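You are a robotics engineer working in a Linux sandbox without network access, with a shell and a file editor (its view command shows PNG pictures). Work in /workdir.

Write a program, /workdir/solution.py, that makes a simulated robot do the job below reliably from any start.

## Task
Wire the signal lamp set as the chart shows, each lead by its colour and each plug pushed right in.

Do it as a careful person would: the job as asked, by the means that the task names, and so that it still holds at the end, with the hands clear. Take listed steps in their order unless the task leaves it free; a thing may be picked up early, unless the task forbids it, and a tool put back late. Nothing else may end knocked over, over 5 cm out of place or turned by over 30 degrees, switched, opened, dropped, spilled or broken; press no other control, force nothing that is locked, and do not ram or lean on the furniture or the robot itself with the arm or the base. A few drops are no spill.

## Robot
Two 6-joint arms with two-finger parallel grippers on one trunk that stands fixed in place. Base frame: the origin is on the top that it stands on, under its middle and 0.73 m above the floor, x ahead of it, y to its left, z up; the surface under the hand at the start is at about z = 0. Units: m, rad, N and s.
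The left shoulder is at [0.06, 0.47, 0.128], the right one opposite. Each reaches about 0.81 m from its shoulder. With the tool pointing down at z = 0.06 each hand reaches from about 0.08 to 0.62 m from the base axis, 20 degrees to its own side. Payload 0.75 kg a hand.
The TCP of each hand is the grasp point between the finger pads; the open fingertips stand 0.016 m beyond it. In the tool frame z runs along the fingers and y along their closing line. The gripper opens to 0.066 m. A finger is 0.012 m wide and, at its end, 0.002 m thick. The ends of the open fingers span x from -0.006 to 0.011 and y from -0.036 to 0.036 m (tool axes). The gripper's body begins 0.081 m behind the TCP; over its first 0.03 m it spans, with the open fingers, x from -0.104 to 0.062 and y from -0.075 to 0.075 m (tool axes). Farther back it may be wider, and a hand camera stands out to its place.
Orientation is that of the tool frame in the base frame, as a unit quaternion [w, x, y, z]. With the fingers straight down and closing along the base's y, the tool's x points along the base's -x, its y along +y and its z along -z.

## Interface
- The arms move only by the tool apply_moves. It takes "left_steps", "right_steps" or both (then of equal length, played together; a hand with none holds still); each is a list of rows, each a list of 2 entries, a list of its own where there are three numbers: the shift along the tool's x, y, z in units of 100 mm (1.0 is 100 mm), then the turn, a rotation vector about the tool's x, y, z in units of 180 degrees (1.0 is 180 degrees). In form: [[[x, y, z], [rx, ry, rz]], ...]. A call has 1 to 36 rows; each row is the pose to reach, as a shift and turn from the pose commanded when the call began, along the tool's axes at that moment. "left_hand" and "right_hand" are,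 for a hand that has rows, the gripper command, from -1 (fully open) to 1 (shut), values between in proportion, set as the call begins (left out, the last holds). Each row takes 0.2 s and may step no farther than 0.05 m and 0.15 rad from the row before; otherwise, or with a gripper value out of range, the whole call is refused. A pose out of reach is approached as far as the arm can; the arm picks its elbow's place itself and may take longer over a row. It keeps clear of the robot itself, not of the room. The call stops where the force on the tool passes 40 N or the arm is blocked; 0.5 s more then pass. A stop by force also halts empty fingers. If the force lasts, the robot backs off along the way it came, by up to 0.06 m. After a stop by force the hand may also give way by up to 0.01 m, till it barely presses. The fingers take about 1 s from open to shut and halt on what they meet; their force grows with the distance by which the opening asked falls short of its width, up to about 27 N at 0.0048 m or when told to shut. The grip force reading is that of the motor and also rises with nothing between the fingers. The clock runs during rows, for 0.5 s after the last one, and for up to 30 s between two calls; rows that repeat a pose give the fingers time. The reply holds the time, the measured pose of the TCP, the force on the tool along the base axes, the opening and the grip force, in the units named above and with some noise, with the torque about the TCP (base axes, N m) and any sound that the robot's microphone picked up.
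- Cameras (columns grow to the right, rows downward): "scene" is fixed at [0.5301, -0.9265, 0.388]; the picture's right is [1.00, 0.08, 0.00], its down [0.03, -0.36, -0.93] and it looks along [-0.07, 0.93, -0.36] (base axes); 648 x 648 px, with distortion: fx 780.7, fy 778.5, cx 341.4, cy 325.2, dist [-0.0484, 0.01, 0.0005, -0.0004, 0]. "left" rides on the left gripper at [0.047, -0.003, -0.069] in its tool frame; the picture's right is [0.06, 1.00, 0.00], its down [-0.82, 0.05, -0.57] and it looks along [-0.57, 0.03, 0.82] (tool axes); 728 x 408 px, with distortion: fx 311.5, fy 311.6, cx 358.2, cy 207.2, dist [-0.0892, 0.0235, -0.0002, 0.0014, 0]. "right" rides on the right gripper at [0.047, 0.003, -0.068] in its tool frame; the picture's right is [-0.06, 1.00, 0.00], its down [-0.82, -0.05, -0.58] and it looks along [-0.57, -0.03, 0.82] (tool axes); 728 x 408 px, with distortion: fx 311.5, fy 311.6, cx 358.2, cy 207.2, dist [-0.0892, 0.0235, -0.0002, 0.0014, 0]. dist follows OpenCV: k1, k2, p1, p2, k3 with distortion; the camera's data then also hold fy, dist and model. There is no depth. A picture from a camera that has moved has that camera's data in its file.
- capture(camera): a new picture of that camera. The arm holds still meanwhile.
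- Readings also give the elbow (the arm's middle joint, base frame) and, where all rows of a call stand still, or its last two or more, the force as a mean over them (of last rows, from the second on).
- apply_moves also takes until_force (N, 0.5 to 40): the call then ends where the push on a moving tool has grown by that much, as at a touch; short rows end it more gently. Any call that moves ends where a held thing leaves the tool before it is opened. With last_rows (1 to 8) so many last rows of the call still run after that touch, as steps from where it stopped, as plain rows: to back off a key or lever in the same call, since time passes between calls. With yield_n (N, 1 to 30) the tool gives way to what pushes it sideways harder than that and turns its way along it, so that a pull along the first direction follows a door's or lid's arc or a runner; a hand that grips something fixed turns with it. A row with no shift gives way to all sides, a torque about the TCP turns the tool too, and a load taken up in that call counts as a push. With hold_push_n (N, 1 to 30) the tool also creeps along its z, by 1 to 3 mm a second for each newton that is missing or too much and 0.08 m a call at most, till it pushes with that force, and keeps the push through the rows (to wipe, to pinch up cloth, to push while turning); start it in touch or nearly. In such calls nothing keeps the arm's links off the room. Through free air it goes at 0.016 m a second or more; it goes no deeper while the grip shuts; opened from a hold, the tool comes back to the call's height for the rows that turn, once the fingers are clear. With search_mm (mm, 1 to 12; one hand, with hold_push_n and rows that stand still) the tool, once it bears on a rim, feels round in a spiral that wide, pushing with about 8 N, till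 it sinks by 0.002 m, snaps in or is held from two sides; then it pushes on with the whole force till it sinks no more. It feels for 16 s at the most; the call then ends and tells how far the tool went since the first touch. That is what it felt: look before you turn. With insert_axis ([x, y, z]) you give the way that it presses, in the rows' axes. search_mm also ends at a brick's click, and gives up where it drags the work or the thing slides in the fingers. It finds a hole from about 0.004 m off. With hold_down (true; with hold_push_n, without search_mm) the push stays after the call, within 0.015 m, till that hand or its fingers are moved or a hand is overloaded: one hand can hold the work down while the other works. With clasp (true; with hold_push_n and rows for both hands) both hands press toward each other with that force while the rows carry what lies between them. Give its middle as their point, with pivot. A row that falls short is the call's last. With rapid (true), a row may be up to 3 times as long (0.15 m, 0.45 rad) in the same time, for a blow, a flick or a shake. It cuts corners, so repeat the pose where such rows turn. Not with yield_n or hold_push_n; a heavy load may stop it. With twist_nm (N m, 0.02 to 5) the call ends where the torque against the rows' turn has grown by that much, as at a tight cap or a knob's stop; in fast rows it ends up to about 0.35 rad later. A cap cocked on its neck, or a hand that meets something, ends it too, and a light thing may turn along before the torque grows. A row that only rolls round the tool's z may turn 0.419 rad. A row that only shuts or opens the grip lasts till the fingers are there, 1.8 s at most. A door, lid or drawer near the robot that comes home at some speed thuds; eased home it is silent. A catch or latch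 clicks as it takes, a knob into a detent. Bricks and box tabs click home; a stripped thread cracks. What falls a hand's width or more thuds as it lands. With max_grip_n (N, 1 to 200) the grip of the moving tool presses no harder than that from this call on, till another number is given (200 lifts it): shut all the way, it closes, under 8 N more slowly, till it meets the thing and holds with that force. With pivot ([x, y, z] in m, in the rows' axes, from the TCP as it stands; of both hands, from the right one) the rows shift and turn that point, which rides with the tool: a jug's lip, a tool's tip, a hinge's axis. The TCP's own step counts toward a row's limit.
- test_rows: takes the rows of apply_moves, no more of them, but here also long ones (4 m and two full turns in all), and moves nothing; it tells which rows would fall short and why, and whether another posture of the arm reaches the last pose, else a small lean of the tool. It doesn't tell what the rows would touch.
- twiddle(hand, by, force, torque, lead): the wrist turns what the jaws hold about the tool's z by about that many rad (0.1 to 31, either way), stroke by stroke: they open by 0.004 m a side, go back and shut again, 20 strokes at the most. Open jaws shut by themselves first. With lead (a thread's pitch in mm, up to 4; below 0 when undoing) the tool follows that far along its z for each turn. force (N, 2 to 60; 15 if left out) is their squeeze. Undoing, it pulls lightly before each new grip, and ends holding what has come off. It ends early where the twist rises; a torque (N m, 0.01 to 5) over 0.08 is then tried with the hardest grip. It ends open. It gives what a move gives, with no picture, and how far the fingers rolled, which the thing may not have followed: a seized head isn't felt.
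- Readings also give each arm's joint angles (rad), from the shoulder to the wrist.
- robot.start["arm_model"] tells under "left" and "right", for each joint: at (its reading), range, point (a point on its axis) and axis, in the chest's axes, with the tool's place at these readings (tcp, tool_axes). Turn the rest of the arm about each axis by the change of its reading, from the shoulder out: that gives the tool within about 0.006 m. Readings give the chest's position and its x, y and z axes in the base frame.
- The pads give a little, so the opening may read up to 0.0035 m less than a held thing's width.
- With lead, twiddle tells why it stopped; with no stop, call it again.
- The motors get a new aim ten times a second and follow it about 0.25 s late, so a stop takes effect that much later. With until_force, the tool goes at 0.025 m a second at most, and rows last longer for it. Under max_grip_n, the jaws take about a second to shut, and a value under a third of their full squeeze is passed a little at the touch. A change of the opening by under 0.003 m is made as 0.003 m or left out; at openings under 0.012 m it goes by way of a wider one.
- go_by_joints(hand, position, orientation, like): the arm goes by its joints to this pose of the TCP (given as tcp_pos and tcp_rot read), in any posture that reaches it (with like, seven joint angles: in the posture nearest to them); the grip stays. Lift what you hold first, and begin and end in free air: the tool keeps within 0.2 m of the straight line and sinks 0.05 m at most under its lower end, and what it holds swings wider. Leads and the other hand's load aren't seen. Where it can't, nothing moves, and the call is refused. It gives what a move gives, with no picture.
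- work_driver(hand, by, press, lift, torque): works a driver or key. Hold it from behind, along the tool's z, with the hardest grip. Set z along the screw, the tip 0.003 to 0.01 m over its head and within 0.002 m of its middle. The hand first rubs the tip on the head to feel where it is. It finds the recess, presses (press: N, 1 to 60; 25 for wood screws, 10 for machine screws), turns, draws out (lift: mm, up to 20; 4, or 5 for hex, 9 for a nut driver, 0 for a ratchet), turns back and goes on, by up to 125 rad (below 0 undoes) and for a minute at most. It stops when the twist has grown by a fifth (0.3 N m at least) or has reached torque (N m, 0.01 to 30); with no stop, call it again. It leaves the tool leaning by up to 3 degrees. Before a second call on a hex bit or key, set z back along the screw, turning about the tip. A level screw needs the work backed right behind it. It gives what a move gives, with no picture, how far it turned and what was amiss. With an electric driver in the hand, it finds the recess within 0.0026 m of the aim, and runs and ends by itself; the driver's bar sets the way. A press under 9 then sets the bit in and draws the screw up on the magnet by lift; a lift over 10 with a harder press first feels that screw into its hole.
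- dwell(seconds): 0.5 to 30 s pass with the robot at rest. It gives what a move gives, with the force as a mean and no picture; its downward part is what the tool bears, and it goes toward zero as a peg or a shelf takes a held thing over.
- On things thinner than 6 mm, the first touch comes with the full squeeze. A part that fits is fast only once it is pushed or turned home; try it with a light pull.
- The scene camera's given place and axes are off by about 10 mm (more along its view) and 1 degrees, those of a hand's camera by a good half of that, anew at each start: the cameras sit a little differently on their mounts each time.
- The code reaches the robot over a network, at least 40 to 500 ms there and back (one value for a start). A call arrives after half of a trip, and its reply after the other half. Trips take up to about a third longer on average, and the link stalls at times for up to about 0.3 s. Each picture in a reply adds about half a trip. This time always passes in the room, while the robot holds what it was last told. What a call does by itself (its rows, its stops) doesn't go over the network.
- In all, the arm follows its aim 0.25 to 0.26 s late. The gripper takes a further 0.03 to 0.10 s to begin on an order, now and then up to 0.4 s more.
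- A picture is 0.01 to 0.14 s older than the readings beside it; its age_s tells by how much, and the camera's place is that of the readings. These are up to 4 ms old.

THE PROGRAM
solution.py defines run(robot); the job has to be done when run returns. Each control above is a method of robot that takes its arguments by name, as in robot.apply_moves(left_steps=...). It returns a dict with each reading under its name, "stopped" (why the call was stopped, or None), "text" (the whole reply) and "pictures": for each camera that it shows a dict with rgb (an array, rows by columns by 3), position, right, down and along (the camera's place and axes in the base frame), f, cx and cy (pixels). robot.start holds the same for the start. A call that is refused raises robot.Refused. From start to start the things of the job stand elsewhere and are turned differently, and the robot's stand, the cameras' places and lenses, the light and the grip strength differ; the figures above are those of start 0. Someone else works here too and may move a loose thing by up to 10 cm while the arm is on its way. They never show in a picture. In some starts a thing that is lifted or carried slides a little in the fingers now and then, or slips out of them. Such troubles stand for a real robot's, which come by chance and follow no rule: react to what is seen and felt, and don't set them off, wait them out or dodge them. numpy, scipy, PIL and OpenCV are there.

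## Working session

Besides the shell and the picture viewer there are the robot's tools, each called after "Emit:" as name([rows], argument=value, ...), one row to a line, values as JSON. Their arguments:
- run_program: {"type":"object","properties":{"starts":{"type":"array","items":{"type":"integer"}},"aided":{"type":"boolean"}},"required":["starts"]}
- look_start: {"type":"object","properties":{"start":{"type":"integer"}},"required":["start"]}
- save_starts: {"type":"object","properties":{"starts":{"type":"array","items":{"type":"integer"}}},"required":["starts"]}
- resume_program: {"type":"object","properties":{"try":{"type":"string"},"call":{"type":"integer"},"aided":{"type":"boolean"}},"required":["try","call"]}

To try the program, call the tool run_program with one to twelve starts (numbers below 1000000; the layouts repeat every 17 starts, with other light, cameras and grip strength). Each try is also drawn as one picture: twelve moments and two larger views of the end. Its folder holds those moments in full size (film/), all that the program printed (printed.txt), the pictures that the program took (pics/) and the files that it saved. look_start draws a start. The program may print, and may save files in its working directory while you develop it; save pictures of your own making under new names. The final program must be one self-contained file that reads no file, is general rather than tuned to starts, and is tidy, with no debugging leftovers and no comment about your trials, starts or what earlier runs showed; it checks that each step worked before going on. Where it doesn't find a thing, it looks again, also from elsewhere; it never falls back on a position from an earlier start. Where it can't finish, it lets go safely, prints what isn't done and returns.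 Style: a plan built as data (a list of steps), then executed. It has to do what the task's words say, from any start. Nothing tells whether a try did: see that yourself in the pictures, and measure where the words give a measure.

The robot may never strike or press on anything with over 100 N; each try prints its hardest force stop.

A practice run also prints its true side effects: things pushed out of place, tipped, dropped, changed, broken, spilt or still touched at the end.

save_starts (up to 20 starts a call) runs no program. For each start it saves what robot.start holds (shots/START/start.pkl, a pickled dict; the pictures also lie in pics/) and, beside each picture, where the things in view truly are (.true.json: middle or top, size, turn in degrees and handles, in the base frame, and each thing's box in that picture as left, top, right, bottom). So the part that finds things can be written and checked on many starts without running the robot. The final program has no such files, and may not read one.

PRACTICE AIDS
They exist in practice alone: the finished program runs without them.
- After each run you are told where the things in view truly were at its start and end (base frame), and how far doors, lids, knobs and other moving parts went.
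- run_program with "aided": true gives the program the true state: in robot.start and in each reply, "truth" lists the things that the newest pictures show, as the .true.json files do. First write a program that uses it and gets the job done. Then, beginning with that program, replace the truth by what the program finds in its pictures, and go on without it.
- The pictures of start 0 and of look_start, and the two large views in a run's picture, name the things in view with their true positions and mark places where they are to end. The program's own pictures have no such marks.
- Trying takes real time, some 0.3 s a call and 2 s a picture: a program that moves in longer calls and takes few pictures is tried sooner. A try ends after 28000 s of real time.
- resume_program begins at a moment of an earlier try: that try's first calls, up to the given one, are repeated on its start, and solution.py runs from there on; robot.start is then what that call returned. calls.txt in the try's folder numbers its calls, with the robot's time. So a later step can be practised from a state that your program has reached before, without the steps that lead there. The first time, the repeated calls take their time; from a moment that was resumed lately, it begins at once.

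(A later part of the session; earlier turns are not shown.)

```bash
cd /workdir && ls && wc -l src/*.py
```

```text
ba.py
build.py
dev.py
ed.py
entries.pkl
entries.py
face.pkl
fing.py
flagged.py
mkset.py
notes.py
old
over.py
pics
pics.py
raw.py
runs
setpath.py
shots
show.py
snap
solution.py
src
start0
strip.py
t1.py
t_again.py
t_angle.py
t_ba.py
t_back.py
t_back2.py
t_back3.py
t_chart.py
t_chart2.py
t_chart3.py
t_cord.py
t_cord2.py
t_cord3.py
t_cview.py
t_cview2.py
t_cview3.py
t_depth.py
t_dots.py
t_face.py
t_fric.py
t_hand.py
t_hard.py
t_held.py
t_home.py
t_hover.py
t_kin.py
t_lean.py
t_lean2.py
t_lean3.py
t_lying.py
t_mask.py
t_meet.py
t_plug.py
t_push.py
t_reach.py
t_ring.py
t_scene.py
t_sleeve.py
t_stands.py
t_swing.py
t_time.py
t_wide.py
tab.py
v
z3.py
zoom.py
   269 src/a_base.py
   221 src/b_see.py
   296 src/c_plug.py
   190 src/d_hand.py
   127 src/e_bench.py
   780 src/f_job.py
   109 src/x_log.py
    16 src/x_main.py
  2008 total
```

```bash
cd /workdir && cat mkset.py show.py over.py notes.py pics.py build.py
```

```text
# collects all hover/enter pictures into entries.pkl
from dev import *
import re
out=[]
for r in sys.argv[1:]:
  for d in sorted(glob.glob(f'runs/{r}*')):
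    L=pickle.load(open(d+'/log.pkl','rb'))
    T=re.sub(r'\n   ',' | ',open(d+'/notes.txt').read())
    for l in T.split('\n'):
        m=re.match(r'== \d+ (?:plug_in|push_home) (\w+) (\d)',l)
        if m:s=int(m[2]);c=m[1]
        if 'PIC' in l and ('enter' in l or 'hover' in l) and 'scene' not in l:
            i=int(l.split()[2]);e=L[i];e.update(run=d[6:8]+':'+d[14:],i=i,socket=s,colour=c,kind='enter' if '/enter' in l else 'low' if 'corded' in l else 'high',line=l,truth=None);out.append(e)
pickle.dump(out,open('entries.pkl','wb'));print(len(out))
# show.py "python condition on e" [size cols]
from dev import *
E=pickle.load(open('entries.pkl','rb'))
def tile(e,S=195,mm=.075):
    rgb=cv2.imdecode(e['pic']['rgb'],1);v=View(dict(e['pic'],rgb=rgb),e['tool']@e['mount']);p=carry(e['set'],SOCKETS[e['socket']])+.01*UP;c=v.project(p);z=carry(inverse(v.frame),p)[2];s=int(mm*311/z)
    im=cv2.resize(cv2.getRectSubPix(cv2.copyMakeBorder(rgb,1,1,1,1,0),(s,s),tuple(map(float,c+1))),(S,S),interpolation=cv2.INTER_AREA);cv2.putText(im,'%s s%d #%d'%(e['run'],e['socket'],e['i']),(3,S-5),0,.5,(0,255,0),2);return im
if __name__=='__main__':
    for k,e in enumerate(E):
        e['last']=k+1==len(E) or (E[k+1]['run'],E[k+1]['socket'])!=(e['run'],e['socket']);e['first']=(E[k-1]['run'],E[k-1]['socket'])!=(e['run'],e['socket'])
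    ims=[tile(e,int(sys.argv[2]) if sys.argv[2:] else 195) for e in E if eval(sys.argv[1],dict(e))];print(len(ims));sheet(ims,cols=int(sys.argv[3]) if sys.argv[3:] else 8)
# usage: over.py RUN : one line per plug
import sys,glob,re
for d in sorted(glob.glob(f'runs/{sys.argv[1].replace(":","_start")}*')):
    o='';prev=''
    for l in open(d+'/notes.txt'):
        w=l.split()
        if not w: continue
        if w[0]=='==' and w[2]=='pick':o+=' | %s:%s%s '%(w[1],w[3][:3],w[4])
        elif w[0]=='!!':o+=' ['+l[3:].strip()[:70]+']'
        elif w[0]=='entered':o+='E' if w[1]=='True' else 'e'
        elif w[0]=='corded':o+='c'*(w[1]!='[]')
        elif len(w)>2 and w[0].isdigit():
            t=w[-1] if w[1]=='PIC' else w[2]
            o+=next((c for k,c in(('board_views','v'),('pick/grip','P'),('fetch/straddle/shove','F'),('swing/grip','S'),('hand_over/grip','H'),('lay_down/let_go/grip','L'),('push_home/grip','U'),('scene/overlook','O'),('return_to','R')) if t.endswith(k) and (c not in 'OR' or w[1]=='PIC')),'')
        elif re.match(r'\d+N',w[0]) and 'snap' in prev:o+=w[0][:-1]
        prev=l
    print(d[5:],o)
# notes.py RUN [from to] : compact view of a run's notes
import sys,glob,re
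d=sorted(glob.glob(f'runs/{sys.argv[1].replace(":","_start")}*'))[0];a,b=(map(int,sys.argv[2:4]) if sys.argv[3:] else (0,9999));n=0;o=''
for l in open(d+'/notes.txt'):
    l=l.rstrip();m=re.match(r'(== )?(\d+) ',l)
    if m:n=int(m[2])
    if not a<=n<=b:continue
    l=re.sub(r'\[\s+','[',l);l=re.sub(r'\s+\]',']',l);l=re.sub(r',? +',' ',l);l=re.sub(r'(\w+/)+(\w+/\w+)',r'\2',l)
    if re.match(r'\d+ [lr] ',l):
        if re.search(r'travel',l) and len(l.split())<=13:continue
        l=re.sub(r'-?0\.\d{3,4}\b',lambda m:'%.0f'%(1e3*float(m[0])),l)
    l=re.sub(r' w 11 3[012]\b','',l);l=re.sub(r'F \[(\S+) (\S+) (\S+)\]',lambda m:'F%.0f,%.0f,%.0f'%tuple(map(float,m.groups())),l);l=re.sub(r'(left|right) \S*check_grip','',l)
    if l.startswith(' face'):l=l.split(' set ')[0]
    if l.startswith(' held'):l=' held'+l.split('->')[1]
    o+=(' |' if l[0]==' ' else '\n')+l[:170]
print(o)
from dev import *
d=sorted(glob.glob(f'runs/{sys.argv[1].replace(":","_start")}*'))[0];L=load(d);ims=[];I=[int(i) for i in sys.argv[2:] if i[0]!='x'];sc=[float(i[1:]) for i in sys.argv[2:] if i[0]=='x']
for i in I:
    e=L[i];im=e['pic']['rgb'].copy()
    if e['cam']=='scene': im=cv2.resize(im,(408,408),interpolation=cv2.INTER_AREA)
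    cv2.putText(im,'%d %s'%(i,e['tag']),(5,400),0,.7,(0,255,0),2);ims.append(im)
sheet(ims,cols=2 if len(I)<5 else 3,scale=sc[0] if sc else .6)
# usage: build.py [final] | [RUN CALL] ; dev build adds logging (notes.txt, log.pkl, states.pkl), RUN CALL restores the state for resume
import sys,glob,pickle,os
s=''.join(open(f).read() for f in sorted(glob.glob('src/[a-w]_*.py')))
if sys.argv[1:]!=['final']:
    s+=open('src/x_log.py').read()
    if os.path.exists('src/x_main.py'): s+=open('src/x_main.py').read()
    if sys.argv[1:]:
        d=sorted(glob.glob(f'runs/{sys.argv[1].replace(":","_start")}*'))[0];n=int(sys.argv[2])
        s+='RESTORE=%s\nAT=%d\n'%(pickle.load(open(d+'/states.pkl','rb'))[n],n)
compile(s,'s','exec');open('solution.py','w').write(s)
```

```bash
cd /workdir && cat src/f_job.py | sed -n 1,400p
```

```text
# ------------------------------------------------------------------ the job

FRONT, REAR = 0.0225, 0.04      # how far from its tip a plug is held to pass it on, and to plug it in
SLEEVE = 0.055                  # and to push it home, bearing on the end of its body
STEADY, STANDING = 0.009, 0.0115        # how deep its pin is in before that, at least and as a rule
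OVERRUN = PIN + 0.003           # fingers that have gone down so far have slid on it
LANE = [0.05, 0.22], [0.16, 0.21]       # along the row of sockets, how far ahead the plugs are carried
UPRIGHT = 30                    # the fingers' angle to a plug that is ready to go in
STEEPEST = 78                   # the most from which it can be swung there; else it is laid down and taken anew
INWARD, OUTWARD = -60, 30       # headings of the left hand, which works best inward; the right one's are mirrored
ASIDE, NARROW = 0.032, 0.023    # openings round a plug
CORD = 0.36

# Where the pin is aimed try by try, in mm along the camera's line, in which its place is least sure.
AIMS = 0, 0, -2, 2, -3.5, 3.5, 0, -2, 2
# Pushes in N, each with a sway in mm that frees a pin which binds.
LIGHT_PUSHES = (7, 0), (9, 0), (11, 0), (13, 0), (13, -1.5), (14, 1.5), (15, -2.5), (16, 2.5), (18, 0)
FIRM_PUSHES = ((13, 0), (17, 0), (20, 0), (23, 0), (24, -1), (25, 1), (27, 0), (27, -1.5), (27, 1.5), (30, 0),
               (30, -1), (30, 1), (32, 0))


def across(heading):
    """The closing line of a hand that leans toward a heading with its camera below."""
    return aim(heading, 0)[:, 1]


def second_hold(first):
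    """How another hand can take a plug that is held in this way, clear of the first one's fingers, or None."""
    options = []
    outward = unit(np.cross([0, 1, 0], FINGER[4] - FINGER[3]))
    for back, shallow in grid(np.arange(0, 0.0041, 0.001), [0, 0.001, 0.002]):
        held = gripped(REAR + back, UPRIGHT, 0.0005 - shallow)
        gap = np.min((carry(holding(first, [0, -1, 0], held), FINGER[2:4]) - FINGER[3]) @ outward)
        if gap > 0.0045:
            options.append((back + 2 * shallow + 3 * max(0.0075 - gap, 0), held))
    return cheapest(options)


class Job:
    def __init__(self, robot):
        self.robot = robot
        self.home = set()                                   # sockets whose plug has snapped in
        self.hands = [Hand(robot, side, self.home) for side in ("left", "right")]
        self.bench = Bench(self.hands)
        self.wiring = None                                  # each socket's colour
        self.lying = {colour: [] for colour in COLOURS}     # loose plugs, as last seen
        self.mistaken = []                                  # places where a plug seemed to lie, but didn't
        self.scene_frame = None                             # the scene camera's true pose
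        self.carried = None                                 # the colour of the plug picked up last
        self.troubled = False                               # whether the last step broke off

    def other(self, hand):
        return self.hands[1 - self.hands.index(hand)]

    def holder(self):
        return next((hand for hand in self.hands if hand.held), None)

    def park(self, hand):
        rest = pose([0.42, 0.42 * hand.sign, 0.22], aim(0, 10))
        if np.linalg.norm(hand.tool[:3, 3] - rest[:3, 3]) > 0.04:
            hand.travel(rest)

    # --- looking round

    def viewpoint(self, hand, point, distance):
        """A pose from which the hand's camera sees a point beside its fingertips, or None."""
        options = []
        toward = heading_of(point - hand.linkage.shoulder)
        sight = hand.mount[:3, 3] + distance * unit([-0.25, 0, 1])
        for heading, tilt in grid([0, toward], np.arange(-10, 41, 5)):
            tool = put(sight, point, aim(heading, tilt))
            options.append((abs(tilt) + 0.1 * abs(heading) + self.bench.strain(hand, tool, OPEN), tool))
        return cheapest(options)

    def overlook(self, hand):
        """Looks for the set from above, as far as a held plug's cord allows. Tells whether it was found."""
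        self.park(self.other(hand))
        for x, y, tilt in ((0.39, 0.16, 8), (0.44, 0.14, 18), (0.36, 0.2, -2), (0.42, 0.05, 22), (0.48, 0.2, 0)):
            tool = hand.linkage.drawn_in(pose([x, y * hand.sign, 0.24], aim(-10 * hand.sign, tilt)))
            if not hand.held or self.tether(self.carried, tool[:3, 3]) < 10:
                hand.travel(tool)
                view = hand.look(learn_mount=hand.width > 0.06)
                if self.bench.observe(hand, view, widely=True) and not self.bench.shifted:
                    return True
        return False

    def find_set(self):
        for hand in self.hands:
            self.park(hand)
        for hand in self.hands:
            if not self.overlook(hand):
                raise Trouble(f"the {hand.side} hand's camera does not find the set")
            for y, z, heading, tilt in ((0.2, 0.15, 85, 10), (0.13, 0.13, 50, 28)):
                place = carry(self.bench.set, [0.06, y * hand.sign, z])
                hand.travel(hand.linkage.drawn_in(pose(place, aim(-heading * hand.sign, tilt))))
                self.bench.observe(hand, hand.look(learn_mount=True))
            self.park(hand)
        self.bench.shifted = False

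    def follow_set(self):
        """Finds the set anew if it may have been moved. A plug that hinders this is laid down."""
        if self.bench.shifted and not any(map(self.overlook, [self.holder()] if self.holder() else self.hands)):
            self.put_down()
            raise Trouble("the set is out of sight")

    def scene(self):
        """A view of the scene camera, whose pose is put right by the set.

        Notes if the set has been moved far. While a plug is held, a lesser shift is left to the hand's close looks.
        """
        bench = self.bench
        view = View(self.robot.capture(camera="scene")["pictures"]["scene"], self.scene_frame)
        here = find_face(view, SET_FACE, slid(bench.set, span(0.01, 0.005), span(0.01, 0.005), [0]))
        best = find_face(view, SET_FACE, slid(bench.set, span(0.11, 0.01), span(0.125, 0.0125), span(0.21, 0.07)))
        if best and self.scene_frame is None:
            self.scene_frame = view.frame = bench.set @ inverse(best.frame) @ view.frame
        elif best:
            far = np.abs(carry(best.frame - bench.set, SOCKETS)).max() > 0.03
            bench.shifted = far and best.hits > (here.hits + 30 if here else 0) or bench.shifted and not self.holder()
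        return view

    def chart_views(self):
        """Views of the chart from either side, and last from the scene camera."""
        for x, y, z, heading, tilt in ((0.38, 0.2, 0.2, 140, 75), (0.42, 0.12, 0.18, 140, 83),
                                       (0.38, 0.3, 0.21, 132, 75)):
            for hand in self.hands:
                hand.move(pose([x, y * hand.sign, z], aim(-heading * hand.sign, tilt)))
                view = hand.look()
                self.park(hand)
                yield view
        yield self.scene()

    def read_chart(self):
        """Reads each socket's colour off the chart: from one view, or from two that agree where they overlap."""
        bands = [slid(self.bench.set @ pose([-0.16, y, 0]), span(0.12, 0.015), span(0.06, 0.015), span(0.35, 0.07))
                 for y in span(0.2, 0.1)]
        readings = []
        for view in self.chart_views():
            for sighting in filter(None, (find_face(view, CHART_FACE, frames) for frames in bands)):
                dots = read_dots(view, sighting.frame)
                readings.append(dots)
                for other in (other for other in readings if len(dots & other) > 3):
                    sockets, colours = map(list, zip(*sorted(dots | other)))
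                    if sockets == list(range(len(SOCKETS))) and all(colours.count(each) == 2 for each in COLOURS):
                        self.wiring, self.bench.chart = colours, sighting.frame
                        return
        raise Trouble("the chart could not be read")

    def lying_about(self, view, find, colour, radius):
        """What a finder sees of a lead, lying on the board or on the set; the clearest first."""
        for index in self.bench.filled:
            hide_plug(view, self.bench.seated(index))
        for x, y, half_x, half_y, top in BLOCKS[:4]:
            view.hide(carry(self.bench.set, grid([x - half_x, x + half_x], [y - half_y, y + half_y], [SET_Z, top])))
        found = []
        for top in (BOARD_Z, SET_Z):
            for part in find(view, colour, top + radius):
                place = carry(inverse(self.bench.set), part.middle)
                on_set, off_board = outside(place, [[0, 0]], SET_HALF) < 0, outside(place, [BOARD_MIDDLE], BOARD_HALF)
                mistakes = sum(np.linalg.norm(part.middle - other) < 0.02 for other in self.mistaken)
                part.score -= 0.08 * on_set + 0.1 * (off_board > 0) + 0.15 * mistakes
                if on_set == (top == SET_Z) and off_board < 0.12 and -0.05 < place[0] < 0.3:
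                    found.append(part)
        return sorted(found, key=lambda part: -part.score)

    def loose_plugs(self, view, colour):
        loose = 2 - list(self.bench.filled.values()).count(colour)
        return self.lying_about(view, find_plugs, colour, BODY_RADIUS)[:loose] if loose else []

    def board_views(self, likely):
        """Views of the board from above, of some likely places first."""
        rest = [carry(self.bench.set, [x, y * side, BOARD_Z])
                for x, y in ((0.14, 0.3), (0.13, 0.09), (0.0, 0.3), (0.02, 0.1)) for side in (1, -1)]
        for place in likely + rest:
            hand = self.hands[int(place[1] < 0)]
            tool = self.viewpoint(hand, place, 0.27)
            if tool is not None:
                self.park(self.other(hand))
                hand.travel(tool, width=OPEN)
                view = hand.look()
                self.bench.observe(hand, view)
                yield view

    def seek(self, colour):
        """Looks over the board, where the lead was last seen first, till a loose plug shows."""
        view, before = self.scene(), self.lying[colour]
        self.follow_set()
        self.lying = {each: self.loose_plugs(view, each) for each in COLOURS}
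        best = []
        for number, view in enumerate(self.board_views([plug.middle for plug in self.lying[colour] + before])):
            best = max(self.loose_plugs(view, colour), best, key=lambda plugs: plugs[0].score if plugs else 0)
            if best and best[0].score > 0.72 - 0.03 * number:
                break
        self.lying[colour] = [plug for plug in best if plug.score > max(best[0].score - 0.2, 0.45)]

    # --- choosing poses

    def plugging(self, hand, socket, held):
        """The cost and closing line with which a hand best pushes a held plug into a socket."""
        options = []
        for heading in np.arange(20, 96, 7.5):
            line = self.bench.set[:3, :3] @ across(-heading * hand.sign)
            home, over = (holding(self.bench.seated(socket, gap), line, held) for gap in (-PIN, 0.02))
            cost = self.bench.strain(hand, home, 0.02, socket) + self.bench.strain(hand, over, 0.012, socket)
            hidden = socket + hand.sign in self.bench.filled or socket + 2 * hand.sign in self.bench.filled
            options.append((cost + 0.1 * abs(heading - 57) + 0.6 * hidden * max(heading - 50, 0), line))
        return min(options, key=lambda option: option[0])

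    def suits(self, hand, socket):
        """Whether a hand gets at a socket with ease, or at least as well as the other."""
        own, others = (self.plugging(each, socket, gripped(REAR, UPRIGHT))[0] for each in (hand, self.other(hand)))
        return own <= max(others, 8)

    def picking(self, hand, plug, from_tip, wish):
        """The cost and pose with which a hand best takes a lying plug, near a wished angle."""
        options = []
        for angle, lean, skew in grid(np.arange(55, 116, 5), span(24, 8), span(16, 8)):
            axis = turn(np.radians(skew) * UP) @ unit(plug.axis * LEVEL)
            line = turn(np.radians(lean) * axis) @ np.cross(axis, UP)
            taken = Plug(plug.at(from_tip) + (from_tip - BODY_MIDDLE) * axis, axis)
            options.append((0.4 * abs(angle - wish) + 0.025 * lean ** 2 + 0.06 * skew ** 2,
                            holding(taken, line, gripped(from_tip, angle))))
        return thriftiest(options, lambda tool: self.bench.strain(hand, tool, ASIDE))

    def tether(self, colour, point):
        """A cost for taking a plug to a point while the lead's other end is plugged in."""
        spans = [np.linalg.norm(self.bench.seated(index).at(PLUG_END) - point)
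                 for index, filled in self.bench.filled.items() if filled == colour]
        return 0.01 * max(1000 * (max(spans, default=0) - 0.68 * CORD), 0) ** 2

    def stretch(self, hand, colour):
        """A cost for working a lead's loose plug over to a hand's own side of the board."""
        return self.tether(colour, carry(self.bench.set, [0.16, 0.2 * hand.sign, BOARD_Z]))

    # --- the steps for one plug

    def check_grip(self, hand, colour):
        """Looks at the plug in the fingers and at the set."""
        view = hand.look()
        hand.held = hand.find_held(view, colour)
        self.bench.observe(hand, view)

    def straddle(self, hand, tool, ground):
        """Comes down round a lying thing till the fingertips are on the ground."""
        hand.move(pose(0.02 * UP) @ tool, step=0.012)
        hand.settle(PAD, carry(tool, PAD) + 0.012 * UP, 0.002, tries=2)
        lowest = carry(tool, gripper_hull(NARROW)[:4])[:, 2].min()
        hand.move(pose((ground - lowest) * UP) @ tool, step=0.005, width=NARROW, touching=True)
        hand.shove(PAD, carry(tool, PAD), 3)

    def fetch(self, colour, socket):
        """Takes a lead lightly by its cord and draws it out onto the open board."""
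        bench, likely = self.bench, [plug.middle for plug in self.lying[colour]]
        end = (likely + [bench.socket(socket)])[0]
        for view in self.board_views(likely):
            options = []
            for piece in self.lying_about(view, find_cords, colour, CORD_RADIUS)[:20]:
                cost = 400 * abs(np.linalg.norm(piece.middle - end) - 0.06) - 60 * piece.score
                free = all(np.linalg.norm(piece.middle - bench.socket(index)) > 0.045 for index in bench.filled)
                for hand in self.hands:
                    outward = piece.middle - hand.linkage.shoulder
                    if free and np.linalg.norm(outward) < 0.74:
                        options.append((cost + self.stretch(hand, colour),
                                        (hand, Plug(piece.middle, piece.axis * np.sign(piece.axis @ outward)))))
            choice = thriftiest(options, lambda choice: self.picking(*choice, BODY_MIDDLE, 70)[0])[1]
            if choice is not None:
                break
        else:
            raise Trouble(f"no part of the {colour} lead can be taken")
        hand, piece = choice
        self.mistaken.append(piece.middle)
        tool = self.picking(hand, piece, BODY_MIDDLE, 70)[1]
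        self.park(self.other(hand))
        hand.travel(hand.raised(tool, piece.middle[2] + 0.05), width=ASIDE)
        self.straddle(hand, tool, piece.middle[2] - CORD_RADIUS)
        hand.grip(0.008)
        hand.shove(PAD, carry(tool, PAD), 4)
        hand.grip(0, force=2.5)
        taken, end = carry(inverse(bench.set), [piece.middle, end])
        way = ([0.16, 0.28 * hand.sign, 0] - end) * LEVEL
        goal = np.clip(taken + unit(way) * np.clip(np.linalg.norm(way), 0.1, 0.18), [0.12, -0.38, 0], [0.22, 0.38, 1])
        slack = [place for place in carry(bench.set, np.linspace(taken, goal, 8)) if self.tether(colour, place) < 1]
        if slack and 0.001 < hand.width < 0.006:
            bench.shifted = True
            hand.move(hand.raised(hand.tool, taken[2] + 0.025),
                      hand.leaned(put(PAD, slack[-1] + 0.025 * UP, tool[:3, :3])), step=0.012)
        hand.grip(ASIDE)
        hand.move(hand.raised(hand.tool, 0.12))

    def best_pick(self, colour, socket, most):
        """The hand, loose plug, hold and pose that serve a socket best, or None if all cost more than so much."""
        options = []
        for hand in self.hands:
            suits = self.suits(hand, socket)
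            from_tip, wish, extra = (REAR, 55, 0) if suits else (FRONT, 80, 25)
            for plug in self.lying[colour]:
                cost, tool = self.picking(hand, plug, from_tip, wish)
                if cost < most and suits and plug.moved(inverse(tool)).angle > STEEPEST:
                    cost += self.stretch(hand, colour)
                if cost < most:
                    nearness = 300 * np.linalg.norm(plug.middle - self.bench.socket(socket))
                    options.append((cost + extra + nearness, (hand, plug, from_tip, tool)))
        return cheapest(options)

    def choose_plug(self, colour, socket):
        """Seeks a plug for a socket. One that is hidden or lies badly is drawn out first."""
        for most in (50, 70, 100, 200):
            self.seek(colour)
            choice = self.best_pick(colour, socket, most)
            if choice:
                return choice
            self.fetch(colour, socket)
        raise Trouble(f"no hand can take the {colour} plug")

    def come_over(self, colour, socket):
        """Brings a hand over a loose plug. Where a close look shows it lying otherwise, the choice is made anew."""
        choice = self.choose_plug(colour, socket)
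        for _ in range(3):
            hand, plug, from_tip, tool = choice
            self.park(self.other(hand))
            hand.travel(hand.linkage.drawn_in(pose(0.02 * UP) @ tool @ pose([0, 0, -0.04])), width=ASIDE)
            view = hand.look()
            seen = find_again(view, colour, plug)
            if seen and seen.axis @ plug.axis > 0:
                self.lying[colour].remove(plug)
                return hand, seen, from_tip, pose(seen.at(from_tip) - plug.at(from_tip)) @ tool
            self.lying[colour] = [seen] if seen else self.loose_plugs(view, colour)
            choice = self.best_pick(colour, socket, 100)
            if not choice:
                break
        self.mistaken.append(plug.middle)
        raise Trouble(f"the {colour} plug is not where it was seen")

    def pick(self, colour, socket):
        if self.carried != colour:
            self.put_down()
        if self.holder() or socket in self.bench.filled:
            return
        self.carried = colour
        hand, plug, from_tip, tool = self.come_over(colour, socket)
        self.straddle(hand, tool, plug.middle[2] - BODY_RADIUS)
        hand.grip(0)
        if not hand.has_body:
            hand.grip(ASIDE)
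            raise Trouble(f"the fingers missed the {colour} plug")
        hand.held = gripped(from_tip, plug.moved(inverse(hand.tool)).angle)
        hand.move(hand.raised(hand.tool, plug.middle[2] + 0.07))
        self.check_grip(hand, colour)

    def free_spot(self, hand, colour, poses, wish):
        """The poses that a hand needs, at the best place on the board and near a wished heading."""
        options = []
        here, loose = carry(hand.tool, PAD), sum(self.lying.values(), [])
        for x, y in grid(np.arange(0.11, 0.24, 0.03), np.arange(0.08, 0.41, 0.04) * hand.sign):
            spot = carry(self.bench.set, [x, y, BOARD_Z])
            crowd = 0.055 - min([0.055] + [np.linalg.norm(plug.middle - spot) for plug in loose])
            cost = 30 * np.linalg.norm(spot - here) + 1000 * crowd + self.tether(colour, spot + 0.1 * UP)
            for heading in span(105, 15):
                off = abs(heading - wish)
                options.append((cost + 0.05 * off + 0.01 * max(off - 60, 0) ** 2, (spot, heading)))
        choice = thriftiest(options, lambda each: sum(self.bench.strain(hand, tool, 0.02) for tool in poses(*each)))[1]
        if choice is None:
            raise Trouble("there is no free place on the board")
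        return poses(*choice)

    def swing(self, hand, colour):
        """Stands the plug on its pin and swings the hand round it, holding it lightly, till it is upright."""
        def poses(spot, heading):
            axis = aim(heading, np.clip(64 - hand.held.angle, -6, 4))[:, 2]
            return [holding(Plug(spot - BODY_MIDDLE * axis, axis), across(heading), held)
                    for held in (hand.held, gripped(hand.held.from_tip(PAD), UPRIGHT))]

        tool = self.free_spot(hand, colour, poses, INWARD * hand.sign)[0]
        hand.travel(pose(0.025 * UP) @ tool, height=0.12)
        hand.move(pose(0.002 * UP) @ tool, step=0.008)
        hand.bear_down(4, [hand.command] * 8, width=0, max_grip_n=10)
        way, third = np.sign(hand.held.angle - UPRIGHT), abs(hand.held.angle - UPRIGHT) / 3 + 2
        for last in (False, False, True):
            if last:
                hand.held = hand.find_held(hand.look(), colour)
                third = np.clip(way * (hand.held.angle - UPRIGHT), 0, third + 2)
            first = hand.command
            hand.bear_down(5, [nudge([0, 0, 0, *first[:3, 1] * angle], carry(first, PAD)) @ first
                               for angle in np.linspace(0, np.radians(way * third), 7)[1:]])
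            hand.held = gripped(hand.held.from_tip(PAD) - 0.0007, hand.held.angle - way * third, hand.held.depth)
        hand.grip(0)
        hand.move(hand.raised(hand.tool, 0.09))
        self.check_grip(hand, colour)

    def turn_out(self, hand):
        """Turns an upright plug till the hand points outward, which swings the loop of its cord to the front."""
        upright = Plug(carry(hand.tool, PAD) * LEVEL + 0.11 * UP, -UP)
        tool = hand.leaned(holding(upright, across(OUTWARD * hand.sign), hand.held))
        if np.isfinite(self.bench.strain(hand, tool, NARROW)):
            hand.move(tool)

    def lay_down(self, hand, colour, turned=True):
        """Lays the held plug on the board, turned to suit this hand or pointing about as it does."""
```

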